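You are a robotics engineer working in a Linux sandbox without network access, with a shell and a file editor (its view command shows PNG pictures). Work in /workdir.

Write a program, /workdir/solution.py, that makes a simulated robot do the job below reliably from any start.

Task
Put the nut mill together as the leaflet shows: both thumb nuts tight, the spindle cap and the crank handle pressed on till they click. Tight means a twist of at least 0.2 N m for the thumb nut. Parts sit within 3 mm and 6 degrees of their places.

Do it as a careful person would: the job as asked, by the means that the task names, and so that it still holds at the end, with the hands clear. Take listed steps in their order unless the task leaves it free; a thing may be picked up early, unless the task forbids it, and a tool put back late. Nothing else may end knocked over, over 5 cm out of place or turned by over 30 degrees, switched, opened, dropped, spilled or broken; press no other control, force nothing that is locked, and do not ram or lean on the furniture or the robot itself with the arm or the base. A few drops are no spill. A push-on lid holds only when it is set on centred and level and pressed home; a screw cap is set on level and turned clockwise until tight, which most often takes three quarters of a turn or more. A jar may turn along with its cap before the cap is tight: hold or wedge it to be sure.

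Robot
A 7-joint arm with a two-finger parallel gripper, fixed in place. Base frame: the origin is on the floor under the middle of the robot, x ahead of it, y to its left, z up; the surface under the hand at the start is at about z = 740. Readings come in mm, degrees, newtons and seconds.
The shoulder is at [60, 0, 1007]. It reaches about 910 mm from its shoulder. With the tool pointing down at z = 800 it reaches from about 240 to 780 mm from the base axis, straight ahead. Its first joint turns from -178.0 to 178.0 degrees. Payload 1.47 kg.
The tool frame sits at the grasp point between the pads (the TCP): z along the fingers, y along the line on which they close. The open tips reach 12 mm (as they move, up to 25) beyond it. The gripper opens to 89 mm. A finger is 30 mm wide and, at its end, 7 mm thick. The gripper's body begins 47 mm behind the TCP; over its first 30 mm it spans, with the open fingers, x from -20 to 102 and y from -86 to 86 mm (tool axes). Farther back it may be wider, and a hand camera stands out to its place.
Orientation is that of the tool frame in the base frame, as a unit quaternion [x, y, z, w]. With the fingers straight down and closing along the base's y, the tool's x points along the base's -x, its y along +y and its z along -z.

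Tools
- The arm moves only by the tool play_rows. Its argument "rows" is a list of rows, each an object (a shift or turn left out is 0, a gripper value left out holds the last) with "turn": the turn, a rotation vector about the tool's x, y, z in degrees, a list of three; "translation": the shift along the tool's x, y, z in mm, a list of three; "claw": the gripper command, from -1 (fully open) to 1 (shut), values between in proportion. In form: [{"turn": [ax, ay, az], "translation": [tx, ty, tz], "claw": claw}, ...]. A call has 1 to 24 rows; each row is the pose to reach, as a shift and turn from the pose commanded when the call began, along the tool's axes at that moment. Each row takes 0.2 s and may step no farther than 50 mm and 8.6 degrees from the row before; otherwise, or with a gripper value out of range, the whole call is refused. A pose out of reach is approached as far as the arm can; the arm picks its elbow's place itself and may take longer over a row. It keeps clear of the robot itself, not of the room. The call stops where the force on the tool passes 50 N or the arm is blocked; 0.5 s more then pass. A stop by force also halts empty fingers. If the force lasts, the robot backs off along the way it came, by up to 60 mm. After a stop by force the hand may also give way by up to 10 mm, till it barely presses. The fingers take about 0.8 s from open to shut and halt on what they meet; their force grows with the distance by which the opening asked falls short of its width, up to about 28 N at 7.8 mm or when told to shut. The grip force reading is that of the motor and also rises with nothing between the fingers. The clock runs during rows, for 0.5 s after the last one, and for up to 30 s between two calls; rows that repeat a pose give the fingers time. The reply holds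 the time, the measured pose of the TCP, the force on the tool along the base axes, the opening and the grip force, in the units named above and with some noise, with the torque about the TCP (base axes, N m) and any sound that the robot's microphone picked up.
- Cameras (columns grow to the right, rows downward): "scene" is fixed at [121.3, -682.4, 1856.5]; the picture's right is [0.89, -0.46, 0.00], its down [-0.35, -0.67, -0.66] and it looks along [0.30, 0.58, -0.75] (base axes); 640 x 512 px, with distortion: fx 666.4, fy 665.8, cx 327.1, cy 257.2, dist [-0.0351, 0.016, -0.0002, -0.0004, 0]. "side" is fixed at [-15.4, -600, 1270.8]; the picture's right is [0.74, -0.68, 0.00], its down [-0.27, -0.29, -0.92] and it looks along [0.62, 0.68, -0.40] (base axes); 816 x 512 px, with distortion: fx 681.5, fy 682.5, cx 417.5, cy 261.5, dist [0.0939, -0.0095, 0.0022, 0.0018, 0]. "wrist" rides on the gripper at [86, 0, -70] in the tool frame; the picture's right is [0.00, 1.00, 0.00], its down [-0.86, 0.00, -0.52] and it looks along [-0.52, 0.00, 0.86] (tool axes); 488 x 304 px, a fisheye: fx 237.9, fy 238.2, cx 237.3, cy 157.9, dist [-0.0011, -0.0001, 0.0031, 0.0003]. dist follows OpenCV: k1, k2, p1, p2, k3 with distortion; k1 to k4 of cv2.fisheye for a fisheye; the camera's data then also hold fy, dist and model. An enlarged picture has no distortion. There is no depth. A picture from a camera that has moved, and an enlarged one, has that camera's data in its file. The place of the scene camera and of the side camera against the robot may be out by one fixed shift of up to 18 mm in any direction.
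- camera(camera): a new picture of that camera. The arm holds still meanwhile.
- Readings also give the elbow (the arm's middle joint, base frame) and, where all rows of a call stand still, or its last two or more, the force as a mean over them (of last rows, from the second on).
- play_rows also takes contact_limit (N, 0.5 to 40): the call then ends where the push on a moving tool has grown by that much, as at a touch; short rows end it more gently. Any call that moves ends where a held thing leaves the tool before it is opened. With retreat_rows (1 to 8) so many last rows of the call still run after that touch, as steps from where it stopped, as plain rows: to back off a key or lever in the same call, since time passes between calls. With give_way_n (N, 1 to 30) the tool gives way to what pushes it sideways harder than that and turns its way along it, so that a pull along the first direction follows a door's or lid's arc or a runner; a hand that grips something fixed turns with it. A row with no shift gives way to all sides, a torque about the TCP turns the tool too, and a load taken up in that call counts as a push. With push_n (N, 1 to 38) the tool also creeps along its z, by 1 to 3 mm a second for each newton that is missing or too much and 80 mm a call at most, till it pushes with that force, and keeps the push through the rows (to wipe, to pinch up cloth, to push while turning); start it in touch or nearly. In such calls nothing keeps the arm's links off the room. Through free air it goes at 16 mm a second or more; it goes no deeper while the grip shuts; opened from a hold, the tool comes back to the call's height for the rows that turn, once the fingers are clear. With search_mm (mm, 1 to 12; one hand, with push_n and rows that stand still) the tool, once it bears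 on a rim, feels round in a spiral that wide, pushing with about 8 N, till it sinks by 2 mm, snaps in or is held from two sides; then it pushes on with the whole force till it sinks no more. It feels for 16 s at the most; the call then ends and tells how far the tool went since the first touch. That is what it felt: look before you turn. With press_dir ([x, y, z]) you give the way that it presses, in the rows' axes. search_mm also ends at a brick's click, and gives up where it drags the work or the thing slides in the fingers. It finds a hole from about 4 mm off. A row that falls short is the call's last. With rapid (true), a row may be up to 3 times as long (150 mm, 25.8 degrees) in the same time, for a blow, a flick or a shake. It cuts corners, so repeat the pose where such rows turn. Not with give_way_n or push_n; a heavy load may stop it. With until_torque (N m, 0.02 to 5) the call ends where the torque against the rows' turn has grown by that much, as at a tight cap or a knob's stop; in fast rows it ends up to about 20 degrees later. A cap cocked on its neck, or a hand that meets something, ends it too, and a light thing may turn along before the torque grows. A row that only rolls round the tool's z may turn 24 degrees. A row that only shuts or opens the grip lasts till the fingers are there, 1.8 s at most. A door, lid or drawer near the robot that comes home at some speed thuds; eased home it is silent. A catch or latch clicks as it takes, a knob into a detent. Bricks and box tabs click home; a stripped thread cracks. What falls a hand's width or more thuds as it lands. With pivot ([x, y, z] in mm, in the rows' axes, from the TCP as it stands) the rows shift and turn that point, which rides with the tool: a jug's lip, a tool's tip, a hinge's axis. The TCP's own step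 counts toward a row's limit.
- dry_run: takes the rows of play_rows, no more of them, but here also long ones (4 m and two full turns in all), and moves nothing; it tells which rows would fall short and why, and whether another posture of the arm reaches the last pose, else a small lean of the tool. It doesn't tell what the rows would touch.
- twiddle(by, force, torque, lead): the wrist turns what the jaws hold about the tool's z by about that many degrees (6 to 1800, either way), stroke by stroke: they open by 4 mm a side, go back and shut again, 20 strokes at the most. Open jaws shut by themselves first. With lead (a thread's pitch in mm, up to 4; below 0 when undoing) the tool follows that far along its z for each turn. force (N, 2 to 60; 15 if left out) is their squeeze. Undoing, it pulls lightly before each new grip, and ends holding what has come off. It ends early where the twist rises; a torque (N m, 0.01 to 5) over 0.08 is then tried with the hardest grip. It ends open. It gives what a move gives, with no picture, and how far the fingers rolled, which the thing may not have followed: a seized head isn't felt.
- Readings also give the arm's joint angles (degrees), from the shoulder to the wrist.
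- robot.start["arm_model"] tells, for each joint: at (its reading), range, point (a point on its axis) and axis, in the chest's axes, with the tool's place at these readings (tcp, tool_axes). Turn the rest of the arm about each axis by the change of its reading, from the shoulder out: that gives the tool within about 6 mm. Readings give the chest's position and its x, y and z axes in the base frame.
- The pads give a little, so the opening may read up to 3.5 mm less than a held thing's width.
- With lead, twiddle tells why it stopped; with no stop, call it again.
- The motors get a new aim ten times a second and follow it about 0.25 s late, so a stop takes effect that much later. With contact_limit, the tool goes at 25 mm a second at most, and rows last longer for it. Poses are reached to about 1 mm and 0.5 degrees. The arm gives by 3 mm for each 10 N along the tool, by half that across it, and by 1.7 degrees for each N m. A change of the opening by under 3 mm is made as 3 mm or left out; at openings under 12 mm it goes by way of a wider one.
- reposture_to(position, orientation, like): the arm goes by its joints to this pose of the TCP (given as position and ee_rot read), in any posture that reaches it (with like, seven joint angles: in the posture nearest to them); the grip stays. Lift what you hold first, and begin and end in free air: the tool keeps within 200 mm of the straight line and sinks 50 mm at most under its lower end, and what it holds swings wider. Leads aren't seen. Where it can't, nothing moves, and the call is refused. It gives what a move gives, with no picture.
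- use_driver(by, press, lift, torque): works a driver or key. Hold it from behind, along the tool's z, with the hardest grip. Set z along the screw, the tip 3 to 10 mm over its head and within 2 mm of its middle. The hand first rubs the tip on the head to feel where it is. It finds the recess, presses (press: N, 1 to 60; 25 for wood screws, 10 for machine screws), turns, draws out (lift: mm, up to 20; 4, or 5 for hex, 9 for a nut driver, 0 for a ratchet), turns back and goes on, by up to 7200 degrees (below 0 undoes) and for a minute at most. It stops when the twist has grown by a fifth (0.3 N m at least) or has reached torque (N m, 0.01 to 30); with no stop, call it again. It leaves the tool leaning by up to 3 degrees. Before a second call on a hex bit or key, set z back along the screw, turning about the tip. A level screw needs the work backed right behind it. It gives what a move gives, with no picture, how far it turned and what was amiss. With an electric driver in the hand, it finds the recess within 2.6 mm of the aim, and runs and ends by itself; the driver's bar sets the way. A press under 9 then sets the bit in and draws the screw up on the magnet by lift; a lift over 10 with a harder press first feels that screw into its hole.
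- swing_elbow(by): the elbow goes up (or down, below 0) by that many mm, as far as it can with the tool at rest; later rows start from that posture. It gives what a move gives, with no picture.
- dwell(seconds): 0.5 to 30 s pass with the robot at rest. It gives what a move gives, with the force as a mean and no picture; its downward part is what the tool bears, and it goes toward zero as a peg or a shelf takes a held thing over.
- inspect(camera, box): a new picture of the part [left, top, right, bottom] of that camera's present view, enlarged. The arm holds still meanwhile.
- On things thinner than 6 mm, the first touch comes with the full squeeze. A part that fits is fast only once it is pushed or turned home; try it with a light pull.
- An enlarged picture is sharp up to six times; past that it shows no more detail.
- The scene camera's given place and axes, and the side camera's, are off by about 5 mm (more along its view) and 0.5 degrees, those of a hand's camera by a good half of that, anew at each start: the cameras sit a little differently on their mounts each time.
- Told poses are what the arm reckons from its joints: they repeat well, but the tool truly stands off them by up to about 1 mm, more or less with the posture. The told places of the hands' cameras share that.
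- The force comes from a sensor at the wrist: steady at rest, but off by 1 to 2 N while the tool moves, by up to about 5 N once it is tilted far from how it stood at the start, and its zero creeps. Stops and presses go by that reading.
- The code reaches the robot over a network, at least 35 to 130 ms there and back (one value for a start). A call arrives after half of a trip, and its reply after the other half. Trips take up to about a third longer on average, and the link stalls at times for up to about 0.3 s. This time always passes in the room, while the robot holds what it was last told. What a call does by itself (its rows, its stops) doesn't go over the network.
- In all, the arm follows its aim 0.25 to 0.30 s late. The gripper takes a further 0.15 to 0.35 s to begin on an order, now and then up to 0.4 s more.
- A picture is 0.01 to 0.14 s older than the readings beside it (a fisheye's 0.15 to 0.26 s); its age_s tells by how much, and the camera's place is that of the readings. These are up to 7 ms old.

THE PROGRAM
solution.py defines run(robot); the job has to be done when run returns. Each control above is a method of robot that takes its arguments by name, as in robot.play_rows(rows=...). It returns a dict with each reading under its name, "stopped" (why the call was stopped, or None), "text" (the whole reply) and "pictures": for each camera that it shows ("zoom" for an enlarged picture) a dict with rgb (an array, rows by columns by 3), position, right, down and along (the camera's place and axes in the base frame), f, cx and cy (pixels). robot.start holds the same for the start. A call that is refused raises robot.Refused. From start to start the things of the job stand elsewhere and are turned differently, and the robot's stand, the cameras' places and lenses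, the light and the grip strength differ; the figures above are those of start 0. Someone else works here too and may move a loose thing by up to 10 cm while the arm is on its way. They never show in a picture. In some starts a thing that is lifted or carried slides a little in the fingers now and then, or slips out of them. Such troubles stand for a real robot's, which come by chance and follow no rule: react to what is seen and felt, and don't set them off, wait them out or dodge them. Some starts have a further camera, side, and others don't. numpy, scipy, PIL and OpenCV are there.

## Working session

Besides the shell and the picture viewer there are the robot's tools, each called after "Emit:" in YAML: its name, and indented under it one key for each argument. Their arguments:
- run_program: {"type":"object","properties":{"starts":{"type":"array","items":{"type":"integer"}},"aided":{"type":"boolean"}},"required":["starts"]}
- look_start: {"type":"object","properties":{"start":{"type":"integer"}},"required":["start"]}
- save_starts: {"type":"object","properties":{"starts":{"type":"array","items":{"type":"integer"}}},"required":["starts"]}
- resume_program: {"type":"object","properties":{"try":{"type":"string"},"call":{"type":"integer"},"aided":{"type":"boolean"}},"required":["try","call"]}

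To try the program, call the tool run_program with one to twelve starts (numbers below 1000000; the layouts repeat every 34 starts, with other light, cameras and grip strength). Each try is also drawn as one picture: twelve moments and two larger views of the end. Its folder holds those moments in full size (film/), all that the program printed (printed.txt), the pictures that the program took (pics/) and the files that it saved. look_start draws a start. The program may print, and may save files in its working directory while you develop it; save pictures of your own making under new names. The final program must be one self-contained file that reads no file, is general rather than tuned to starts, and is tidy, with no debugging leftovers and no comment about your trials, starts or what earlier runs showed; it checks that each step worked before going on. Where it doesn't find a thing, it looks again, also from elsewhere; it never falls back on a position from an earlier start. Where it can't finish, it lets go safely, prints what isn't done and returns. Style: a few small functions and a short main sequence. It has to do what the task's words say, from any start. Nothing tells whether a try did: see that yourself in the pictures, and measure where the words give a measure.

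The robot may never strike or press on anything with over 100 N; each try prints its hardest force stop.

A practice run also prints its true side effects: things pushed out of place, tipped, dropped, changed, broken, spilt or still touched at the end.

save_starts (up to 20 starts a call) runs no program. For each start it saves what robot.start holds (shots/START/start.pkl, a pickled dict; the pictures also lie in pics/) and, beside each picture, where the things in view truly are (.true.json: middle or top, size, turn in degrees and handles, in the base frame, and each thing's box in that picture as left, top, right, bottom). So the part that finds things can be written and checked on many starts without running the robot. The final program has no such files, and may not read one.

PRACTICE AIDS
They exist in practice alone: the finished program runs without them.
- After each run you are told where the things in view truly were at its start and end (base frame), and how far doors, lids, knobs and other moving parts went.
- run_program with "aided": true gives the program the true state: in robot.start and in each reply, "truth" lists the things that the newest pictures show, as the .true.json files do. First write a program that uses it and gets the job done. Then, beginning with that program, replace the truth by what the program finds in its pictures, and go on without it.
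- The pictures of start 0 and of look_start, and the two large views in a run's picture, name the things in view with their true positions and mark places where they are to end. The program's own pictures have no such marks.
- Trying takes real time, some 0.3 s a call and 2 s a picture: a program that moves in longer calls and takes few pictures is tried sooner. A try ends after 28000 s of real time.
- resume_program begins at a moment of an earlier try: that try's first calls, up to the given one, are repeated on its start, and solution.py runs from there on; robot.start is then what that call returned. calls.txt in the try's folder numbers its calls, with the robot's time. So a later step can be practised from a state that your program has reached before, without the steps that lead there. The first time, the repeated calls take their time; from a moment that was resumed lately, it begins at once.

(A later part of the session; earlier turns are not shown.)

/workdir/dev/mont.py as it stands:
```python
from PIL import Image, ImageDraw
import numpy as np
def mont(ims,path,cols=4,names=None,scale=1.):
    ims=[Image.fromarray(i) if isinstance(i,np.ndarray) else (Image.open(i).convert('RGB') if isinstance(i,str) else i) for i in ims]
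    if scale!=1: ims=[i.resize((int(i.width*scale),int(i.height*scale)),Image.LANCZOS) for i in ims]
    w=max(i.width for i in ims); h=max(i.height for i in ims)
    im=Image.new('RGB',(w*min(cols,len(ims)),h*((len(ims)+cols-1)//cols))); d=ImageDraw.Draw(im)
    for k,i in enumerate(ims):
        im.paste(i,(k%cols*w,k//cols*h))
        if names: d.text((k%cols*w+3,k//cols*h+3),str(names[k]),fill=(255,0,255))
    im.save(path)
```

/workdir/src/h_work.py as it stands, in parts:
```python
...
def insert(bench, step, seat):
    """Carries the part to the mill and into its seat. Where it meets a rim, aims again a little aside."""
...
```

Emit:
run_program:
  starts: [2,15,16,3,5,7,8,10,11,12,13,14]
  aided: true

```text
start 2: the program ran to its end; ended at 1230 s after 621 calls; force stops 0; side effects: none; picture: runs/017_start2/film.png
truly, at the start (base frame, mm): nut mill base middle [596.0, 113.0, 825.0], turned -2.0 degrees; meal cup middle [424.0, 324.0, 764.0], turned -49.0 degrees; mill deck middle [651.0, 329.0, 750.0], turned -99.0 degrees; burr ring middle [395.0, 78.0, 754.0], turned -85.0 degrees; burr spindle middle [767.0, 263.0, 813.0], turned -92.0 degrees; feed auger middle [603.0, -46.0, 756.0], turned 71.0 degrees; copper hopper middle [700.0, -56.0, 766.0], turned 12.0 degrees; spacer sleeve middle [746.0, 122.0, 777.0], turned -107.0 degrees; spacer sleeve middle [741.0, 29.0, 777.0], turned -85.0 degrees; mill bridge middle [700.0, 124.0, 744.0], turned -85.0 degrees; blue thrust collar middle [337.0, -9.0, 746.0], turned -167.0 degrees; red setting ring middle [610.0, -110.0, 745.0], turned 109.0 degrees; mill crank middle [522.0, -93.0, 756.0], turned 75.0 degrees; thumb nut middle [448.0, 147.0, 747.0], turned -44.0 degrees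; thumb nut middle [541.0, 331.0, 747.0], turned 12.0 degrees; spindle cap middle [552.0, 231.0, 749.0], turned 58.0 degrees
truly, at the end (base frame, mm): nut mill base middle [596.0, 113.0, 825.0], turned -2.0 degrees; meal cup middle [596.0, 102.0, 776.0], turned -2.0 degrees; mill deck middle [597.0, 114.0, 816.0], turned 178.0 degrees; burr ring middle [598.0, 114.0, 826.0], turned -86.0 degrees; burr spindle middle [597.0, 114.0, 874.0], turned -108.0 degrees; feed auger middle [597.0, 113.0, 857.0], turned 99.0 degrees; copper hopper middle [597.0, 114.0, 853.0], turned 25.0 degrees; spacer sleeve middle [647.0, 111.0, 849.0], turned -154.0 degrees; spacer sleeve middle [546.0, 114.0, 849.0], turned -56.0 degrees; mill bridge middle [597.0, 114.0, 890.0], turned 178.0 degrees; blue thrust collar middle [598.0, 113.0, 900.0], turned -169.0 degrees; red setting ring middle [597.0, 113.0, 912.0], turned 138.0 degrees; mill crank middle [631.0, 113.0, 932.0], turned -2.0 degrees; thumb nut middle [646.0, 112.0, 901.0], turned -97.0 degrees; thumb nut middle [546.0, 115.0, 901.0], turned -48.0 degrees; spindle cap middle [597.0, 114.0, 943.0], turned -3.0 degrees
the part has slipped out of the fingers; looking again
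DONE

start 15: the program ran to its end; ended at 1181 s after 599 calls; force stops 0; side effects: none; picture: runs/017_start15/film.png
truly, at the start (base frame, mm): nut mill base middle [610.0, 61.0, 825.0], turned 1.0 degrees; meal cup middle [495.0, 331.0, 764.0], turned -88.0 degrees; mill deck middle [730.0, 316.0, 750.0], turned -94.0 degrees; burr ring middle [666.0, -131.0, 754.0], turned -167.0 degrees; burr spindle middle [784.0, 184.0, 813.0], turned -90.0 degrees; feed auger middle [584.0, -40.0, 756.0], turned -121.0 degrees; copper hopper middle [758.0, -89.0, 766.0], turned 95.0 degrees; spacer sleeve middle [777.0, 32.0, 777.0], turned -70.0 degrees; spacer sleeve middle [684.0, -51.0, 777.0], turned -113.0 degrees; mill bridge middle [710.0, 70.0, 744.0], turned -90.0 degrees; blue thrust collar middle [418.0, -188.0, 746.0], turned 137.0 degrees; red setting ring middle [381.0, -42.0, 745.0], turned -29.0 degrees; mill crank middle [471.0, 145.0, 756.0], turned 127.0 degrees; thumb nut middle [372.0, 180.0, 747.0], turned 41.0 degrees; thumb nut middle [562.0, 175.0, 747.0], turned 66.0 degrees; spindle cap middle [632.0, 173.0, 749.0], turned -69.0 degrees
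truly, at the end (base frame, mm): nut mill base middle [610.0, 61.0, 825.0], turned 1.0 degrees; meal cup middle [610.0, 50.0, 776.0], turned 1.0 degrees; mill deck middle [610.0, 62.0, 816.0], turned -179.0 degrees; burr ring middle [610.0, 62.0, 826.0], turned 149.0 degrees; burr spindle middle [610.0, 61.0, 874.0], turned -104.0 degrees; feed auger middle [610.0, 61.0, 857.0], turned -32.0 degrees; copper hopper middle [610.0, 61.0, 853.0], turned 96.0 degrees; spacer sleeve middle [561.0, 60.0, 849.0], turned -70.0 degrees; spacer sleeve middle [660.0, 61.0, 849.0], turned -82.0 degrees; mill bridge middle [610.0, 61.0, 890.0], turned 0.0 degrees; blue thrust collar middle [559.0, -92.0, 746.0], turned -9.0 degrees; red setting ring middle [381.0, -42.0, 745.0], turned -29.0 degrees; mill crank middle [471.0, 145.0, 756.0], turned 127.0 degrees; thumb nut middle [560.0, 60.0, 901.0], turned -17.0 degrees; thumb nut middle [660.0, 61.0, 901.0], turned -50.0 degrees; spindle cap middle [632.0, 173.0, 749.0], turned -69.0 degrees
the part has slipped out of the fingers; looking again
the collar has moved; looking again
the collar has moved; looking again
the collar has moved; looking again
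the collar has moved; looking again
the collar has moved; looking again
the collar has moved; looking again
the collar has moved; looking again
FAILED the collar could not be fitted

start 16: the program ran to its end; ended at 1177 s after 570 calls; force stops 0; side effects: none; picture: runs/017_start16/film.png
truly, at the start (base frame, mm): nut mill base middle [527.0, -4.0, 825.0], turned -89.0 degrees; meal cup middle [515.0, 210.0, 764.0], turned -90.0 degrees; mill deck middle [648.0, 208.0, 750.0], turned -91.0 degrees; burr ring middle [496.0, 117.0, 754.0], turned 40.0 degrees; burr spindle middle [706.0, 67.0, 813.0], turned -80.0 degrees; feed auger middle [582.0, -117.0, 756.0], turned 93.0 degrees; copper hopper middle [637.0, -198.0, 766.0], turned 87.0 degrees; spacer sleeve middle [689.0, -86.0, 777.0], turned -80.0 degrees; spacer sleeve middle [728.0, -96.0, 777.0], turned -86.0 degrees; mill bridge middle [634.0, -1.0, 744.0], turned -90.0 degrees; blue thrust collar middle [376.0, -238.0, 746.0], turned -77.0 degrees; red setting ring middle [500.0, -215.0, 745.0], turned -94.0 degrees; mill crank middle [387.0, -55.0, 756.0], turned -13.0 degrees; thumb nut middle [696.0, -24.0, 747.0], turned 8.0 degrees; thumb nut middle [406.0, 245.0, 747.0], turned 172.0 degrees; spindle cap middle [723.0, -191.0, 749.0], turned 147.0 degrees
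truly, at the end (base frame, mm): nut mill base middle [527.0, -4.0, 825.0], turned -89.0 degrees; meal cup middle [515.0, -4.0, 776.0], turned -89.0 degrees; mill deck middle [526.0, -4.0, 816.0], turned -88.0 degrees; burr ring middle [526.0, -4.0, 826.0], turned -79.0 degrees; burr spindle middle [526.0, -4.0, 874.0], turned -89.0 degrees; feed auger middle [526.0, -4.0, 857.0], turned -4.0 degrees; copper hopper middle [526.0, -3.0, 853.0], turned 57.0 degrees; spacer sleeve middle [525.0, 47.0, 849.0], turned -4.0 degrees; spacer sleeve middle [528.0, -54.0, 849.0], turned -85.0 degrees; mill bridge middle [526.0, -3.0, 890.0], turned 91.0 degrees; blue thrust collar middle [527.0, -4.0, 900.0], turned -135.0 degrees; red setting ring middle [527.0, -4.0, 912.0], turned -124.0 degrees; mill crank middle [527.0, -37.0, 932.0], turned -90.0 degrees; thumb nut middle [528.0, -54.0, 901.0], turned -43.0 degrees; thumb nut middle [525.0, 46.0, 901.0], turned -154.0 degrees; spindle cap middle [527.0, -4.0, 943.0], turned -56.0 degrees
DONE

start 3: the program ran to its end; ended at 1182 s after 571 calls; force stops 0; side effects: none; picture: runs/017_start3/film.png
truly, at the start (base frame, mm): nut mill base middle [530.0, 110.0, 825.0], turned -90.0 degrees; meal cup middle [437.0, 267.0, 764.0], turned -2.0 degrees; mill deck middle [669.0, 300.0, 750.0], turned -92.0 degrees; burr ring middle [598.0, -164.0, 754.0], turned -146.0 degrees; burr spindle middle [726.0, 189.0, 813.0], turned -87.0 degrees; feed auger middle [613.0, -106.0, 756.0], turned 172.0 degrees; copper hopper middle [706.0, -184.0, 766.0], turned 20.0 degrees; spacer sleeve middle [722.0, 105.0, 777.0], turned -89.0 degrees; spacer sleeve middle [607.0, -60.0, 777.0], turned -95.0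 degrees; mill bridge middle [372.0, -39.0, 744.0], turned -93.0 degrees; blue thrust collar middle [547.0, -51.0, 746.0], turned -154.0 degrees; red setting ring middle [669.0, 90.0, 745.0], turned -141.0 degrees; mill crank middle [467.0, -38.0, 756.0], turned -44.0 degrees; thumb nut middle [340.0, 73.0, 747.0], turned -170.0 degrees; thumb nut middle [628.0, 167.0, 747.0], turned -3.0 degrees; spindle cap middle [417.0, 118.0, 749.0], turned -139.0 degrees
truly, at the end (base frame, mm): nut mill base middle [530.0, 110.0, 825.0], turned -90.0 degrees; meal cup middle [519.0, 110.0, 776.0], turned -90.0 degrees; mill deck middle [529.0, 110.0, 816.0], turned -90.0 degrees; burr ring middle [529.0, 110.0, 826.0], turned -10.0 degrees; burr spindle middle [529.0, 111.0, 874.0], turned -89.0 degrees; feed auger middle [528.0, 111.0, 857.0], turned 90.0 degrees; copper hopper middle [528.0, 111.0, 853.0], turned 79.0 degrees; spacer sleeve middle [530.0, 60.0, 849.0], turned -74.0 degrees; spacer sleeve middle [529.0, 160.0, 849.0], turned -35.0 degrees; mill bridge middle [529.0, 110.0, 890.0], turned 90.0 degrees; blue thrust collar middle [529.0, 111.0, 900.0], turned -64.0 degrees; red setting ring middle [529.0, 110.0, 912.0], turned -96.0 degrees; mill crank middle [530.0, 78.0, 932.0], turned -89.0 degrees; thumb nut middle [530.0, 60.0, 901.0], turned -153.0 degrees; thumb nut middle [530.0, 160.0, 901.0], turned 58.0 degrees; spindle cap middle [529.0, 110.0, 943.0], turned -117.0 degrees
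the cap has moved; looking again
DONE

start 5: the program ran to its end; ended at 1221 s after 569 calls; force stops 0; side effects: none; picture: runs/017_start5/film.png
truly, at the start (base frame, mm): nut mill base middle [533.0, 9.0, 825.0], turned -91.0 degrees; meal cup middle [446.0, 181.0, 764.0], turned -101.0 degrees; mill deck middle [686.0, 188.0, 750.0], turned -93.0 degrees; burr ring middle [406.0, -264.0, 754.0], turned -150.0 degrees; burr spindle middle [683.0, 77.0, 813.0], turned -89.0 degrees; feed auger middle [613.0, -173.0, 756.0], turned 90.0 degrees; copper hopper middle [741.0, -276.0, 766.0], turned -38.0 degrees; spacer sleeve middle [714.0, -21.0, 777.0], turned -88.0 degrees; spacer sleeve middle [726.0, -187.0, 777.0], turned -110.0 degrees; mill bridge middle [640.0, -74.0, 744.0], turned -86.0 degrees; blue thrust collar middle [346.0, -22.0, 746.0], turned -27.0 degrees; red setting ring middle [495.0, -194.0, 745.0], turned -91.0 degrees; mill crank middle [543.0, -128.0, 756.0], turned -92.0 degrees; thumb nut middle [465.0, -92.0, 747.0], turned 168.0 degrees; thumb nut middle [346.0, 41.0, 747.0], turned -115.0 degrees; spindle cap middle [588.0, 141.0, 749.0], turned -6.0 degrees
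truly, at the end (base frame, mm): nut mill base middle [533.0, 9.0, 825.0], turned -91.0 degrees; meal cup middle [522.0, 9.0, 776.0], turned -91.0 degrees; mill deck middle [533.0, 10.0, 816.0], turned -90.0 degrees; burr ring middle [534.0, 10.0, 826.0], turned -76.0 degrees; burr spindle middle [533.0, 10.0, 874.0], turned -92.0 degrees; feed auger middle [533.0, 10.0, 857.0], turned -171.0 degrees; copper hopper middle [534.0, 10.0, 853.0], turned 22.0 degrees; spacer sleeve middle [534.0, 60.0, 849.0], turned 17.0 degrees; spacer sleeve middle [532.0, -41.0, 849.0], turned -110.0 degrees; mill bridge middle [533.0, 9.0, 890.0], turned 89.0 degrees; blue thrust collar middle [533.0, 9.0, 900.0], turned 91.0 degrees; red setting ring middle [534.0, 9.0, 912.0], turned -48.0 degrees; mill crank middle [532.0, -25.0, 932.0], turned -92.0 degrees; thumb nut middle [533.0, 59.0, 901.0], turned -26.0 degrees; thumb nut middle [532.0, -41.0, 901.0], turned 51.0 degrees; spindle cap middle [533.0, 9.0, 943.0], turned -69.0 degrees
DONE

start 7: the program ran to its end; ended at 1252 s after 584 calls; force stops 0; side effects: none; picture: runs/017_start7/film.png
truly, at the start (base frame, mm): nut mill base middle [574.0, 91.0, 825.0], turned -86.0 degrees; meal cup middle [544.0, 309.0, 764.0], turned -83.0 degrees; mill deck middle [712.0, 298.0, 750.0], turned 3.0 degrees; burr ring middle [411.0, 70.0, 754.0], turned -34.0 degrees; burr spindle middle [775.0, 130.0, 813.0], turned -83.0 degrees; feed auger middle [546.0, -126.0, 756.0], turned -168.0 degrees; copper hopper middle [756.0, -149.0, 766.0], turned -76.0 degrees; spacer sleeve middle [766.0, 69.0, 777.0], turned -77.0 degrees; spacer sleeve middle [741.0, -36.0, 777.0], turned -119.0 degrees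; mill bridge middle [693.0, 125.0, 744.0], turned -91.0 degrees; blue thrust collar middle [452.0, -31.0, 746.0], turned -114.0 degrees; red setting ring middle [668.0, -186.0, 745.0], turned 114.0 degrees; mill crank middle [567.0, -63.0, 756.0], turned 160.0 degrees; thumb nut middle [399.0, 244.0, 747.0], turned 81.0 degrees; thumb nut middle [558.0, 219.0, 747.0], turned 171.0 degrees; spindle cap middle [464.0, -80.0, 749.0], turned 164.0 degrees
truly, at the end (base frame, mm): nut mill base middle [574.0, 91.0, 825.0], turned -86.0 degrees; meal cup middle [563.0, 89.0, 776.0], turned -86.0 degrees; mill deck middle [574.0, 91.0, 816.0], turned -85.0 degrees; burr ring middle [575.0, 91.0, 826.0], turned -14.0 degrees; burr spindle middle [574.0, 91.0, 874.0], turned -86.0 degrees; feed auger middle [574.0, 91.0, 857.0], turned -117.0 degrees; copper hopper middle [575.0, 91.0, 853.0], turned -10.0 degrees; spacer sleeve middle [578.0, 41.0, 849.0], turned -177.0 degrees; spacer sleeve middle [570.0, 141.0, 849.0], turned -54.0 degrees; mill bridge middle [574.0, 91.0, 890.0], turned -85.0 degrees; blue thrust collar middle [574.0, 91.0, 900.0], turned 42.0 degrees; red setting ring middle [574.0, 90.0, 912.0], turned -163.0 degrees; mill crank middle [577.0, 57.0, 932.0], turned -86.0 degrees; thumb nut middle [570.0, 141.0, 901.0], turned 117.0 degrees; thumb nut middle [578.0, 41.0, 901.0], turned 103.0 degrees; spindle cap middle [574.0, 90.0, 943.0], turned -155.0 degrees
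the bridge has moved; looking again
DONE

start 8: the program ran to its end; ended at 1394 s after 722 calls; force stops 0; side effects: none; picture: runs/017_start8/film.png
truly, at the start (base frame, mm): nut mill base middle [564.0, -27.0, 825.0], turned -141.0 degrees; meal cup middle [720.0, 20.0, 764.0], turned 29.0 degrees; mill deck middle [847.0, -137.0, 750.0], turned -133.0 degrees; burr ring middle [561.0, -372.0, 754.0], turned 1.0 degrees; burr spindle middle [746.0, -322.0, 813.0], turned -121.0 degrees; feed auger middle [544.0, -172.0, 756.0], turned 172.0 degrees; copper hopper middle [537.0, -495.0, 766.0], turned 3.0 degrees; spacer sleeve middle [721.0, -385.0, 777.0], turned -132.0 degrees; spacer sleeve middle [690.0, -292.0, 777.0], turned -151.0 degrees; mill bridge middle [599.0, -245.0, 744.0], turned -103.0 degrees; blue thrust collar middle [375.0, -209.0, 746.0], turned 112.0 degrees; red setting ring middle [610.0, -429.0, 745.0], turned 24.0 degrees; mill crank middle [414.0, -414.0, 756.0], turned 108.0 degrees; thumb nut middle [445.0, -179.0, 747.0], turned -26.0 degrees; thumb nut middle [477.0, -234.0, 747.0], turned -116.0 degrees; spindle cap middle [720.0, -122.0, 749.0], turned -22.0 degrees
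truly, at the end (base frame, mm): nut mill base middle [564.0, -27.0, 825.0], turned -141.0 degrees; meal cup middle [556.0, -18.0, 776.0], turned -141.0 degrees; mill deck middle [563.0, -27.0, 816.0], turned -141.0 degrees; burr ring middle [563.0, -27.0, 826.0], turned 11.0 degrees; burr spindle middle [564.0, -27.0, 874.0], turned -71.0 degrees; feed auger middle [563.0, -26.0, 857.0], turned -100.0 degrees; copper hopper middle [562.0, -27.0, 853.0], turned 51.0 degrees; spacer sleeve middle [524.0, -58.0, 849.0], turned -79.0 degrees; spacer sleeve middle [602.0, 4.0, 849.0], turned -99.0 degrees; mill bridge middle [563.0, -27.0, 890.0], turned 39.0 degrees; blue thrust collar middle [563.0, -27.0, 900.0], turned 162.0 degrees; red setting ring middle [563.0, -27.0, 912.0], turned 32.0 degrees; mill crank middle [538.0, -48.0, 932.0], turned -141.0 degrees; thumb nut middle [603.0, 4.0, 901.0], turned 20.0 degrees; thumb nut middle [525.0, -59.0, 901.0], turned -74.0 degrees; spindle cap middle [563.0, -27.0, 943.0], turned -64.0 degrees
the part has slipped out of the fingers; looking again
the cap does not go in; looking again
DONE

start 10: the program ran to its end; ended at 1140 s after 560 calls; force stops 0; side effects: none; picture: runs/017_start10/film.png
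truly, at the start (base frame, mm): nut mill base middle [527.0, 128.0, 825.0], turned -94.0 degrees; meal cup middle [376.0, 256.0, 764.0], turned 145.0 degrees; mill deck middle [626.0, 289.0, 750.0], turned -84.0 degrees; burr ring middle [376.0, -56.0, 754.0], turned 106.0 degrees; burr spindle middle [711.0, 176.0, 813.0], turned -79.0 degrees; feed auger middle [545.0, 31.0, 756.0], turned -8.0 degrees; copper hopper middle [661.0, -120.0, 766.0], turned -100.0 degrees; spacer sleeve middle [702.0, 46.0, 777.0], turned -77.0 degrees; spacer sleeve middle [714.0, -17.0, 777.0], turned -111.0 degrees; mill bridge middle [390.0, 93.0, 744.0], turned 64.0 degrees; blue thrust collar middle [746.0, -203.0, 746.0], turned -143.0 degrees; red setting ring middle [542.0, -55.0, 745.0], turned 49.0 degrees; mill crank middle [580.0, -140.0, 756.0], turned 80.0 degrees; thumb nut middle [630.0, 180.0, 747.0], turned -110.0 degrees; thumb nut middle [719.0, 102.0, 747.0], turned 167.0 degrees; spindle cap middle [362.0, -156.0, 749.0], turned 5.0 degrees
truly, at the end (base frame, mm): nut mill base middle [527.0, 128.0, 825.0], turned -94.0 degrees; meal cup middle [516.0, 128.0, 776.0], turned -93.0 degrees; mill deck middle [526.0, 128.0, 816.0], turned -94.0 degrees; burr ring middle [527.0, 128.0, 826.0], turned 162.0 degrees; burr spindle middle [527.0, 127.0, 874.0], turned -34.0 degrees; feed auger middle [526.0, 128.0, 857.0], turned -62.0 degrees; copper hopper middle [527.0, 127.0, 853.0], turned -44.0 degrees; spacer sleeve middle [530.0, 177.0, 849.0], turned -21.0 degrees; spacer sleeve middle [524.0, 77.0, 849.0], turned -11.0 degrees; mill bridge middle [527.0, 127.0, 890.0], turned 86.0 degrees; blue thrust collar middle [527.0, 127.0, 900.0], turned -44.0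 degrees; red setting ring middle [528.0, 126.0, 912.0], turned 105.0 degrees; mill crank middle [525.0, 93.0, 932.0], turned -94.0 degrees; thumb nut middle [524.0, 78.0, 901.0], turned -51.0 degrees; thumb nut middle [530.0, 178.0, 901.0], turned 58.0 degrees; spindle cap middle [528.0, 126.0, 943.0], turned 35.0 degrees
DONE

start 11: the program ran to its end; ended at 1205 s after 599 calls; force stops 0; side effects: none; picture: runs/017_start11/film.png
truly, at the start (base frame, mm): nut mill base middle [574.0, 161.0, 825.0], turned 80.0 degrees; meal cup middle [558.0, 373.0, 764.0], turned -95.0 degrees; mill deck middle [726.0, 355.0, 750.0], turned 115.0 degrees; burr ring middle [396.0, 93.0, 754.0], turned 157.0 degrees; burr spindle middle [761.0, 236.0, 813.0], turned -91.0 degrees; feed auger middle [446.0, -45.0, 756.0], turned 58.0 degrees; copper hopper middle [719.0, -53.0, 766.0], turned 116.0 degrees; spacer sleeve middle [754.0, 70.0, 777.0], turned -106.0 degrees; spacer sleeve middle [773.0, 32.0, 777.0], turned -90.0 degrees; mill bridge middle [698.0, 92.0, 744.0], turned -76.0 degrees; blue thrust collar middle [512.0, -72.0, 746.0], turned 75.0 degrees; red setting ring middle [498.0, 41.0, 745.0], turned -43.0 degrees; mill crank middle [605.0, -108.0, 756.0], turned 7.0 degrees; thumb nut middle [463.0, 186.0, 747.0], turned 3.0 degrees; thumb nut middle [465.0, 275.0, 747.0], turned 34.0 degrees; spindle cap middle [505.0, -14.0, 749.0], turned -169.0 degrees
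truly, at the end (base frame, mm): nut mill base middle [574.0, 161.0, 825.0], turned 80.0 degrees; meal cup middle [585.0, 160.0, 776.0], turned 80.0 degrees; mill deck middle [573.0, 161.0, 816.0], turned 81.0 degrees; burr ring middle [574.0, 161.0, 826.0], turned -180.0 degrees; burr spindle middle [574.0, 161.0, 874.0], turned -98.0 degrees; feed auger middle [574.0, 161.0, 857.0], turned 82.0 degrees; copper hopper middle [573.0, 162.0, 853.0], turned 152.0 degrees; spacer sleeve middle [582.0, 211.0, 849.0], turned -87.0 degrees; spacer sleeve middle [565.0, 113.0, 849.0], turned 13.0 degrees; mill bridge middle [573.0, 161.0, 890.0], turned 81.0 degrees; blue thrust collar middle [573.0, 161.0, 900.0], turned -145.0 degrees; red setting ring middle [574.0, 161.0, 912.0], turned -81.0 degrees; mill crank middle [579.0, 194.0, 932.0], turned 82.0 degrees; thumb nut middle [565.0, 112.0, 901.0], turned -100.0 degrees; thumb nut middle [582.0, 210.0, 901.0], turned 88.0 degrees; spindle cap middle [574.0, 161.0, 943.0], turned -147.0 degrees
the part has slipped out of the fingers; looking again
DONE

start 12: the program ran to its end; ended at 1275 s after 621 calls; force stops 0; side effects: none; picture: runs/017_start12/film.png
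truly, at the start (base frame, mm): nut mill base middle [564.0, 126.0, 825.0], turned 18.0 degrees; meal cup middle [528.0, 289.0, 764.0], turned -83.0 degrees; mill deck middle [721.0, 353.0, 750.0], turned -93.0 degrees; burr ring middle [583.0, -129.0, 754.0], turned 156.0 degrees; burr spindle middle [781.0, 225.0, 813.0], turned -90.0 degrees; feed auger middle [423.0, 108.0, 756.0], turned -127.0 degrees; copper hopper middle [760.0, -53.0, 766.0], turned -96.0 degrees; spacer sleeve middle [720.0, 171.0, 777.0], turned -86.0 degrees; spacer sleeve middle [765.0, 71.0, 777.0], turned -118.0 degrees; mill bridge middle [711.0, 72.0, 744.0], turned -81.0 degrees; blue thrust collar middle [426.0, 37.0, 746.0], turned -114.0 degrees; red setting ring middle [826.0, -143.0, 745.0], turned -27.0 degrees; mill crank middle [489.0, -80.0, 756.0], turned 132.0 degrees; thumb nut middle [445.0, 159.0, 747.0], turned 70.0 degrees; thumb nut middle [714.0, 259.0, 747.0], turned 152.0 degrees; spindle cap middle [625.0, 6.0, 749.0], turned 44.0 degrees
truly, at the end (base frame, mm): nut mill base middle [564.0, 126.0, 825.0], turned 18.0 degrees; meal cup middle [567.0, 116.0, 776.0], turned 18.0 degrees; mill deck middle [564.0, 127.0, 816.0], turned -162.0 degrees; burr ring middle [564.0, 126.0, 826.0], turned -171.0 degrees; burr spindle middle [564.0, 127.0, 874.0], turned -85.0 degrees; feed auger middle [564.0, 127.0, 857.0], turned -171.0 degrees; copper hopper middle [564.0, 127.0, 853.0], turned -79.0 degrees; spacer sleeve middle [517.0, 111.0, 849.0], turned -82.0 degrees; spacer sleeve middle [612.0, 142.0, 849.0], turned -162.0 degrees; mill bridge middle [564.0, 127.0, 890.0], turned 18.0 degrees; blue thrust collar middle [565.0, 127.0, 900.0], turned -82.0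 degrees; red setting ring middle [565.0, 127.0, 912.0], turned 3.0 degrees; mill crank middle [596.0, 136.0, 932.0], turned 17.0 degrees; thumb nut middle [611.0, 142.0, 901.0], turned -118.0 degrees; thumb nut middle [516.0, 111.0, 901.0], turned 141.0 degrees; spindle cap middle [565.0, 127.0, 943.0], turned 94.0 degrees
the part has slipped out of the fingers; looking again
the bridge has moved; looking again
DONE

start 13: the program ran to its end; ended at 1163 s after 574 calls; force stops 0; side effects: none; picture: runs/017_start13/film.png
truly, at the start (base frame, mm): nut mill base middle [520.0, 136.0, 825.0], turned -86.0 degrees; meal cup middle [433.0, 301.0, 764.0], turned -12.0 degrees; mill deck middle [659.0, 325.0, 750.0], turned -177.0 degrees; burr ring middle [566.0, 8.0, 754.0], turned -77.0 degrees; burr spindle middle [703.0, 214.0, 813.0], turned -90.0 degrees; feed auger middle [389.0, 37.0, 756.0], turned -121.0 degrees; copper hopper middle [668.0, -138.0, 766.0], turned 180.0 degrees; spacer sleeve middle [710.0, 28.0, 777.0], turned -108.0 degrees; spacer sleeve middle [709.0, -55.0, 777.0], turned -89.0 degrees; mill bridge middle [653.0, 43.0, 744.0], turned 99.0 degrees; blue thrust collar middle [405.0, 108.0, 746.0], turned 132.0 degrees; red setting ring middle [459.0, -32.0, 745.0], turned -135.0 degrees; mill crank middle [284.0, -77.0, 756.0], turned -154.0 degrees; thumb nut middle [518.0, 301.0, 747.0], turned 60.0 degrees; thumb nut middle [705.0, 152.0, 747.0], turned -45.0 degrees; spindle cap middle [646.0, -64.0, 749.0], turned 99.0 degrees
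truly, at the end (base frame, mm): nut mill base middle [520.0, 136.0, 825.0], turned -86.0 degrees; meal cup middle [509.0, 135.0, 776.0], turned -86.0 degrees; mill deck middle [520.0, 135.0, 816.0], turned 94.0 degrees; burr ring middle [520.0, 135.0, 826.0], turned 32.0 degrees; burr spindle middle [521.0, 135.0, 874.0], turned -104.0 degrees; feed auger middle [521.0, 135.0, 857.0], turned -91.0 degrees; copper hopper middle [520.0, 136.0, 853.0], turned -118.0 degrees; spacer sleeve middle [524.0, 86.0, 849.0], turned -89.0 degrees; spacer sleeve middle [517.0, 186.0, 849.0], turned 4.0 degrees; mill bridge middle [521.0, 135.0, 890.0], turned -86.0 degrees; blue thrust collar middle [521.0, 135.0, 900.0], turned 59.0 degrees; red setting ring middle [521.0, 135.0, 912.0], turned -74.0 degrees; mill crank middle [523.0, 102.0, 932.0], turned -87.0 degrees; thumb nut middle [524.0, 86.0, 901.0], turned 97.0 degrees; thumb nut middle [517.0, 186.0, 901.0], turned -53.0 degrees; spindle cap middle [522.0, 135.0, 943.0], turned 115.0 degrees
the auger has moved; looking again
DONE

start 14: the program ran to its end; ended at 1201 s after 571 calls; force stops 0; side effects: none; picture: runs/017_start14/film.png
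truly, at the start (base frame, mm): nut mill base middle [598.0, 68.0, 825.0], turned 169.0 degrees; meal cup middle [616.0, 276.0, 764.0], turned -87.0 degrees; mill deck middle [786.0, 242.0, 750.0], turned -87.0 degrees; burr ring middle [810.0, -247.0, 754.0], turned -57.0 degrees; burr spindle middle [834.0, 92.0, 813.0], turned -90.0 degrees; feed auger middle [489.0, 18.0, 756.0], turned -71.0 degrees; copper hopper middle [625.0, -171.0, 766.0], turned 101.0 degrees; spacer sleeve middle [738.0, -81.0, 777.0], turned -94.0 degrees; spacer sleeve middle [746.0, -136.0, 777.0], turned -83.0 degrees; mill bridge middle [750.0, 43.0, 744.0], turned -57.0 degrees; blue thrust collar middle [345.0, -117.0, 746.0], turned -142.0 degrees; red setting ring middle [510.0, -106.0, 745.0], turned 36.0 degrees; mill crank middle [532.0, -219.0, 756.0], turned 106.0 degrees; thumb nut middle [452.0, 142.0, 747.0], turned 18.0 degrees; thumb nut middle [595.0, 187.0, 747.0], turned -100.0 degrees; spindle cap middle [713.0, -244.0, 749.0], turned 90.0 degrees
truly, at the end (base frame, mm): nut mill base middle [598.0, 68.0, 825.0], turned 169.0 degrees; meal cup middle [600.0, 79.0, 776.0], turned 169.0 degrees; mill deck middle [598.0, 67.0, 816.0], turned 169.0 degrees; burr ring middle [599.0, 67.0, 826.0], turned 38.0 degrees; burr spindle middle [599.0, 68.0, 874.0], turned -89.0 degrees; feed auger middle [599.0, 68.0, 857.0], turned -77.0 degrees; copper hopper middle [599.0, 67.0, 853.0], turned 124.0 degrees; spacer sleeve middle [648.0, 59.0, 849.0], turned -15.0 degrees; spacer sleeve middle [549.0, 78.0, 849.0], turned -49.0 degrees; mill bridge middle [598.0, 68.0, 890.0], turned -11.0 degrees; blue thrust collar middle [598.0, 68.0, 900.0], turned -138.0 degrees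; red setting ring middle [598.0, 68.0, 912.0], turned 40.0 degrees; mill crank middle [566.0, 74.0, 932.0], turned 170.0 degrees; thumb nut middle [549.0, 78.0, 901.0], turned -52.0 degrees; thumb nut middle [647.0, 59.0, 901.0], turned 129.0 degrees; spindle cap middle [599.0, 68.0, 943.0], turned 106.0 degrees
DONE
```

```bash
cd /workdir; for k in 2 15 16 3 5 7 8 10 11 12 13 14; do echo "#### $k"; grep "MISHAP\|UNTWIST\|regrip\|drag\|left the tool\|thud\|crack\|pressed\|crank off" runs/017_start$k/log.txt | cut -c1-170 | head -9; done; awk '/=== step 11/,0' runs/017_start15/log.txt | cut -c1-170 | head -40
```

```text
#### 2
[321] drag bridge 17.12 [  5.5  708.29 770.68  89.33  38.  ] [  5.28 738.16 770.68  89.55  38.  ]
[334] UNTWIST [-12.9, 49.6, 12.7, 42.5, 28.1, 94.6, -98.2]
[500]       > ['stopped in row 7: the held thing left the tool; the commanded pose is now the measured one'] [ 0.3  0.3 -0.3] 0.00
[501] MISHAP the part has slipped out of the fingers False hand at [ -76.25 -240.48  143.6 ] TRUE [ -86.7 -255.6    0. ] tilt 0 yaw 84.0
[572]    pressed [  0.77  -0.74 193.8 ] True [-3.75 -0.19 10.96]
[615]    pressed [ 68.34  -0.33 177.53] True [ 1.47  0.12 14.7 ]
[616]    crank off -0.30
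#### 15
[291] drag bridge 25.70 [  10.58  722.45  770.92 -100.47   30.  ] [  10.16  751.96  770.92 -100.05   30.  ]
[304] UNTWIST [27.0, 44.5, -10.4, 47.2, -21.2, 98.6, 107.4]
[415]       > ['heard: thud', 'stopped in row 8: the held thing left the tool; the commanded pose is now the measured one'] [0.1 0.5 0.3] 0.00
[416] MISHAP the part has slipped out of the fingers False hand at [-42.42 -89.81 268.8 ] TRUE [ -53.7 -152.1    0. ] tilt 180 yaw -10.0
[440] MISHAP the collar has moved False hand at [ -52.85 -152.12   27.3 ] TRUE [ -53.7 -152.1    0. ] tilt 180 yaw -10.0
[464] MISHAP the collar has moved False hand at [ -53.35 -151.92   27.5 ] TRUE [ -53.7 -152.1    0. ] tilt 180 yaw -10.0
[488] MISHAP the collar has moved False hand at [ -53.46 -152.62   27.8 ] TRUE [ -53.7 -152.1    0. ] tilt 180 yaw -10.0
[512] MISHAP the collar has moved False hand at [ -52.95 -151.92   27.3 ] TRUE [ -53.7 -152.1    0. ] tilt 180 yaw -10.0
[536] MISHAP the collar has moved False hand at [ -53.45 -152.32   27.6 ] TRUE [ -53.7 -152.1    0. ] tilt 180 yaw -10.0
#### 16
[292] drag bridge 30.57 [ -5.93 638.2  770.68  95.8   38.  ] [ -3.52 651.01 770.68  93.39  38.  ]
[521]    pressed [ -0.17   0.14 193.75] True [-5.81 -0.19 12.5 ]
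[563]    pressed [ 65.06   3.88 177.9 ] True [-0.88 -2.73 14.95]
[564]    crank off 3.46
#### 3
[482] MISHAP the cap has moved False hand at [  -8.86 -115.64   68.8 ] TRUE [  18. -198.    0.] tilt 0 yaw -40.0
[524]    pressed [ -0.17   1.02 193.5 ] True [-2.93 -1.16 13.13]
[565]    pressed [ 65.06   2.59 177.48] True [ 0.18 -4.12 15.78]
[566]    crank off 1.92
#### 5
[519]    pressed [ -0.29   0.27 193.55] True [-2.19 -0.31 10.72]
[562]    pressed [ 65.78   5.3  176.11] True [-0.66 -3.73 16.83]
[563]    crank off 4.13
#### 7
[309] MISHAP the bridge has moved False hand at [-22.55 121.49  58.8 ] TRUE [ 43.5 106.2   0. ] tilt 0 yaw -4.0
[534]    pressed [  0.28   0.38 193.68] True [-4.05  0.46 11.52]
[577]    pressed [ 67.21   3.13 176.35] True [-0.45 -3.49 16.47]
[578]    crank off 2.47
#### 8
[94] regrip deck 8.26 [ -9.16 858.96 774.61  -3.53  22.  ] [-34.38 575.41 774.61   4.38  22.  ]
[422]       > ['heard: thud', 'stopped in row 9: the held thing left the tool; the commanded pose is now the measured one'] [-1.7  1.6 -0.7] 0.00
[423] MISHAP the part has slipped out of the fingers False hand at [ 71.33  21.78 267.8 ] TRUE [91.5 55.8  0. ] tilt 180 yaw 143.0
[626] MISHAP the cap does not go in True hand at [  9.17  -9.61 225.3 ] TRUE [  3.1  -2.5 192. ] tilt 35 yaw 64.0
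[676]    pressed [ -0.24   0.57 193.73] True [-2.46  1.94 10.84]
[715]    pressed [ 64.78   3.9  178.57] True [-6.35 -1.93 13.98]
[716]    crank off 3.45
#### 10
[510]    pressed [  0.55   0.55 193.54] True [-3.26  1.76 11.07]
[553]    pressed [ 66.53   6.32 174.9 ] True [ 0.55 -3.78 15.26]
[554]    crank off 5.36
#### 11
[92] regrip deck 5.09 [ 26.25 808.22 773.75  -0.87  15.  ] [ 29.8  674.52 773.75   0.2   15.  ]
[102]       > ['stopped in row 7: the held thing left the tool; the commanded pose is now the measured one'] [ 0.1 -0.4  0.7] 0.00
[103] MISHAP the part has slipped out of the fingers False hand at [ 218.28 -117.74  128.4 ] TRUE [ 218.3 -114.8    0. ] tilt 0 yaw 35.0
[118] regrip deck 5.09 [ 26.31 808.07 773.75  -1.31  15.  ] [ 29.8  674.52 773.75   0.2   15.  ]
[549]    pressed [  0.71  -0.73 193.46] True [-1.7  -1.43  9.97]
[592]    pressed [ 66.95  -2.55 176.65] True [ 0.36  2.15 15.42]
[593]    crank off -2.38
#### 12
[92] regrip deck 5.22 [ 26.1  803.24 773.75 -14.31  15.  ] [ 25.64 693.65 773.75 -10.64  15.  ]
[122]       > ['stopped in row 9: the held thing left the tool; the commanded pose is now the measured one'] [0.3 0.3 0.1] 0.00
[123] MISHAP the part has slipped out of the fingers False hand at [112.37 146.02 184.8 ] TRUE [110.5 146.    0. ] tilt 0 yaw -108.0
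[342] MISHAP the bridge has moved False hand at [122.5  -97.81  58.8 ] TRUE [126.3 -12.6   0. ] tilt 0 yaw -99.0
[572]    pressed [  1.39  -0.46 193.32] True [-5.07 -1.12 13.92]
[615]    pressed [ 68.24  -1.23 176.72] True [ 2.5   0.96 15.33]
[616]    crank off -1.23
#### 13
[183] MISHAP the auger has moved False hand at [  91.38 -136.58   82.  ] TRUE [ 140.  -120.1    0. ] tilt 0 yaw -33.0
[526]    pressed [  0.4    0.52 193.61] True [-0.63  0.24  9.24]
[567]    pressed [ 65.61   4.44 177.85] True [ 0.68 -2.39 15.1 ]
[568]    crank off 3.55
#### 14
[90] regrip deck 5.54 [ 17.07 823.69 773.75   1.09  15.  ] [ 18.19 737.21 773.75  -3.19  15.  ]
[166] UNTWIST [-47.4, 11.3, 42.9, 104.6, 33.2, 66.9, -97.5]
[524]    pressed [ -0.44  -0.43 193.17] True [-2.9   0.1  10.46]
[565]    pressed [ 63.78  -0.45 179.3 ] True [-6.56  1.21 14.7 ]
[566]    crank off 0.16
[404] === step 11 t 956.50
[404] plan collar 5.73 [-24.14 458.46 767.44  -5.86  -0.  ] [  5.79 613.78 921.44  -5.3   -0.  ]
[406]    see collar 0.86 0.89 d [-0.11  0.22 -0.  ] turn [ 0.  0. -0.] err [ 0.2  0.4 -0. ] t0
[408]    see collar 0.82 0.90 d [0.3  0.01 0.  ] turn [-0.  0.  0.] err [ 0.4  0.2 -0. ] t0
[411]       feel False left [ 0.39 -0.41  0.66] f [-0.3   0.26  0.26] 35.90
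[412]    see collar 0.74 0.96 d [ 0.11 -0.05  0.  ] turn [0. 0. 0.] err [ 0.5  0.2 -0. ] t0
[413]    grasped 23.20 [-0.28  0.27  0.3 ]
[415]       > ['heard: thud', 'stopped in row 8: the held thing left the tool; the commanded pose is now the measured one'] [0.1 0.5 0.3] 0.00
[416] MISHAP the part has slipped out of the fingers False hand at [-42.42 -89.81 268.8 ] TRUE [ -53.7 -152.1    0. ] tilt 180 yaw -10.0
[431] find collar [ 0.82  0.19 -0.16] [559. -91. 740.] 0
[431] plan collar 8.80 [ -9.25 566.36 767.44  24.25   0.  ] [  5.79 613.78 921.44  -5.3   -0.  ]
[433]    see collar 0.83 0.87 d [ 0.15 -0.75 -0.  ] turn [ 0.  0. -0.] err [-0.   1.8 -0. ] t180
[435]    see collar 0.85 0.97 d [0.4  0.26 0.  ] turn [ 0. -0.  0.] err [ 0.4  1.6 -0. ] t180
[438]       feel False left [-0.31 -0.22 -0.14] f [-0.24  0.49  0.2 ] 35.90
[439]    see collar 0.00 0.00 d [0. 0. 0.] turn [0. 0. 0.] err [ 0.4  1.6 -0. ] t180
[440] MISHAP the collar has moved False hand at [ -52.85 -152.12   27.3 ] TRUE [ -53.7 -152.1    0. ] tilt 180 yaw -10.0
[455] find collar [0.83 0.12 0.1 ] [559. -91. 740.] 0
[455] plan collar 8.80 [ -9.25 566.36 767.44  24.25   0.  ] [  5.79 613.78 921.44  -5.3   -0.  ]
[457]    see collar 0.83 0.87 d [-0.07 -0.49 -0.  ] turn [ 0.  0. -0.] err [-0.2  1.5 -0. ] t180
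[459]    see collar 0.85 0.96 d [ 0.77 -0.13 -0.  ] turn [ 0. -0.  0.] err [ 0.5  1.8 -0. ] t180
[462]       feel False left [-0.91 -0.17  0.06] f [-0.36  0.64  0.28] 35.90
[463]    see collar 0.00 0.00 d [0. 0. 0.] turn [0. 0. 0.] err [ 0.5  1.8 -0. ] t180
[464] MISHAP the collar has moved False hand at [ -53.35 -151.92   27.5 ] TRUE [ -53.7 -152.1    0. ] tilt 180 yaw -10.0
[479] find collar [0.83 0.19 0.1 ] [559. -91. 740.] 0
[479] plan collar 8.80 [ -9.25 566.36 767.44  24.25   0.  ] [  5.79 613.78 921.44  -5.3   -0.  ]
[481]    see collar 0.83 0.86 d [ 0.13 -0.32  0.  ] turn [ 0.  0. -0.] err [ 0.   1.3 -0. ] t180
[483]    see collar 0.86 0.97 d [ 0.36 -0.25  0.  ] turn [ 0. -0.  0.] err [ 0.3  1.7 -0. ] t180
[486]       feel False left [-0.84 -0.78  0.36] f [-0.11  0.71  0.46] 35.90
[487]    see collar 0.00 0.00 d [0. 0. 0.] turn [0. 0. 0.] err [ 0.3  1.7 -0. ] t180
[488] MISHAP the collar has moved False hand at [ -53.46 -152.62   27.8 ] TRUE [ -53.7 -152.1    0. ] tilt 180 yaw -10.0
[503] find collar [0.83 0.21 0.13] [559. -91. 740.] 0
[503] plan collar 8.80 [ -9.25 566.36 767.44  24.25   0.  ] [  5.79 613.78 921.44  -5.3   -0.  ]
[505]    see collar 0.83 0.87 d [ 0.16 -0.64  0.  ] turn [ 0.  0. -0.] err [-0.   1.7 -0. ] t180
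[507]    see collar 0.85 0.97 d [ 0.51  0.16 -0.  ] turn [ 0. -0.  0.] err [ 0.5  1.6 -0. ] t180
[510]       feel False left [-0.53 -0.03 -0.14] f [-0.21  0.55  0.42] 35.90
[511]    see collar 0.00 0.00 d [0. 0. 0.] turn [ 0.  0. -0.] err [ 0.5  1.6 -0. ] t180
[512] MISHAP the collar has moved False hand at [ -52.95 -151.92   27.3 ] TRUE [ -53.7 -152.1    0. ] tilt 180 yaw -10.0
[527] find collar [ 0.84 -0.01 -0.07] [559. -91. 740.] 0
[527] plan collar 8.80 [ -9.25 566.36 767.44  24.25   0.  ] [  5.79 613.78 921.44  -5.3   -0.  ]
[529]    see collar 0.83 0.86 d [ 0.05 -0.6   0.  ] turn [ 0.  0. -0.] err [-0.1  1.6 -0. ] t180
```

```bash
cd /workdir; awk '/=== step 14/,/=== step 15/' runs/017_start8/log.txt | cut -c1-150 | head -48; python3 -c "
import sys,glob; sys.path.insert(0,'dev')
from mont import *
g=lambda p: sorted(glob.glob(p))
L=['runs/017_start15/o408_collar.png','runs/017_start15/o435_collar.png','runs/017_start15/o439_collar.png']+g('runs/017_start8/o*nut.png')[1:2]+[x for x in g('runs/017_start8/o*nut.png') if int(x.split('/o')[1][:3])>423][1:2]+[x for x in g('runs/017_start8/o*cap.png')][4:7]
mont(L,'pics/m1.png',4,[l[8:] for l in L],0.8)
"
```

```text
[546] === step 14 t 1174.50
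[546] plan cap 4.13 [ -9.65 731.19 767.48  54.65   0.  ] [ -2.65 564.02 961.48  -3.55   0.  ]
[548]    see cap 0.84 0.91 d [ 0.69 -0.34  0.  ] turn [-0.  0.  0.] err [ 1.1  0.2 -0. ] t0
[550]    see cap 0.75 0.96 d [-0.21 -0.26 -0.  ] turn [-0.  0. -0.] err [ 0.8  0.3 -0. ] t0
[553]       feel False left [1.23 1.15 0.92] f [-1.38  1.99 -0.36] 34.80
[554]    see cap 0.72 0.95 d [-0.54  0.16 -0.  ] turn [-0.  0. -0.] err [ 0.5 -0.2 -0. ] t0
[555]    grasped 21.60 [-1.39  2.01 -0.38]
[558]    see cap 0.35 0.90 d [-0.01  0.2  -0.21] turn [-0.02  0.03  0.  ] err [ 0.5 -0.1  0.3] t0
[558]    see cap 0.45 0.78 d [-1.98  0.05 -0.  ] turn [-11.19  11.27  -0.01] err [-1.4  0.2  0.1] t0
[559]    see base 0.62 0.80 d [0.2  0.28 0.  ] turn [-0.    0.    0.23] err [-0.4  0.6  0. ] t0
[561]    see base 0.63 0.74 d [0.89 0.27 0.26] turn [ 0.  0. -0.] err [0.5 0.3 0. ] t0
[562]    see spindle tip 0.58 0.87 d [-2.19  0.75 -0.64] turn [0. 0. 0.] 
[563]    see cap 0.46 0.73 d [-0.01  0.1   0.03] turn [ 0.02 -0.01 -0.  ] err [ 1.2 -0.   3.2] t16
[563]    see cap 0.68 0.89 d [ 5.8   0.18 -8.11] turn [-13.97  13.99  -0.  ] err [ 4.4 -0.4 12.7] t16
[566]       feel True left [ 0.22  0.63 13.48] f [-1.13  1.56  0.47] 21.60
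[568]       feel True left [ 0.12 -0.27 13.78] f [-1.32  1.99  0.23] 21.60
[568]    lowered to 13.82
[570]       feel False left [ 0.   -0.8  -0.08] f [-1.35  1.51 -0.98] 21.60
[572]    see base 0.73 0.77 d [-0.31  0.04 -0.23] turn [0.   0.   0.28] err [0.1 0.3 0. ] t0
[573]    see spindle tip 0.00 0.00 d [0. 0. 0.] turn [ 0. -0.  0.] 
[574]    see cap 0.83 0.98 d [ 0.26 -0.01 -0.31] turn [ 0.    0.02 -0.  ] err [ 3.9  0.5 18.2] t36
[574]    see cap 0.83 0.98 d [ 0.36 -0.02 -0.44] turn [-0.12  0.18 -0.  ] err [ 3.9  0.5 18.4] t36
[577]       feel True left [-0.6  -0.63 13.79] f [-2.21  1.68  0.32] 21.60
[579]       feel True left [-0.7  -0.63 13.89] f [-1.98  1.48  0.02] 21.60
[579]    lowered to 13.89
[581]       feel False left [ 0.2   0.1  -0.11] f [-3.44  1.76 -1.33] 21.60
[583]    see base 0.69 0.74 d [-0.25  0.31 -0.18] turn [ 0.    0.   -0.05] err [-0.2  0.   0. ] t0
[584]    see spindle tip 0.00 0.00 d [0. 0. 0.] turn [ 0.  0. -0.] 
[585]    see cap 0.85 0.97 d [ 0.14 -0.02 -0.18] turn [-0.01  0.01 -0.  ] err [ 3.7 -0.2 17.5] t35
[585]    see cap 0.84 0.98 d [ 0.21 -0.02 -0.31] turn [-0.23  0.21  0.  ] err [ 3.7 -0.2 17.7] t35
[588]       feel True left [ 0.32  0.33 18.6 ] f [-1.79  1.48  0.38] 21.60
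[590]       feel True left [ 0.22  0.43 18.3 ] f [-1.68  1.52 -0.06] 21.60
[590]    lowered to 18.35
[592]       feel False left [-0.1  -0.2   1.85] f [-2.78  1.66  2.31] 21.60
[594]    see base 0.69 0.73 d [-0.07  0.06 -0.05] turn [0. 0. 0.] err [-0.3 -0.   0. ] t0
[595]    see spindle tip 0.00 0.00 d [0. 0. 0.] turn [ 0. -0. -0.] 
[596]    see cap 0.84 0.97 d [-0.01 -0.02  0.03] turn [-0.01  0.01 -0.  ] err [ 4.1 -0.2 17.9] t35
[596]    see cap 0.84 0.96 d [ 0.04 -0.02 -0.09] turn [-0.19  0.21 -0.  ] err [ 4.1 -0.2 18. ] t35
[599]       feel True left [ 0.17 -0.04 14.83] f [-1.52  1.52  0.55] 21.60
[601]       feel True left [ 0.27 -0.04 14.83] f [-1.42  1.43  0.43] 21.60
[601]    lowered to 14.80
[603]       feel False left [ 0.  -0.  -0.1] f [-1.3   1.79 -0.58] 21.60
[605]    see base 0.71 0.76 d [ 0.26 -0.23  0.18] turn [ 0.    0.   -0.03] err [0.  0.2 0. ] t0
[606]    see spindle tip 0.00 0.00 d [0. 0. 0.] turn [ 0. -0.  0.] 
[607]    see cap 0.81 0.96 d [ 0.07 -0.   -0.09] turn [-0.02  0.02 -0.  ] err [ 4.3 -0.1 18.1] t35
[607]    see cap 0.79 0.97 d [ 0.17 -0.01 -0.34] turn [-0.49  0.5  -0.  ] err [ 4.2 -0.1 18.3] t35
[610]       feel True left [ 0.11  0.11 18.62] f [-2.32  1.9  -0.61] 21.60
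[612]       feel True left [ 0.11  0.21 18.42] f [-1.88  1.63  0.44] 21.60
```

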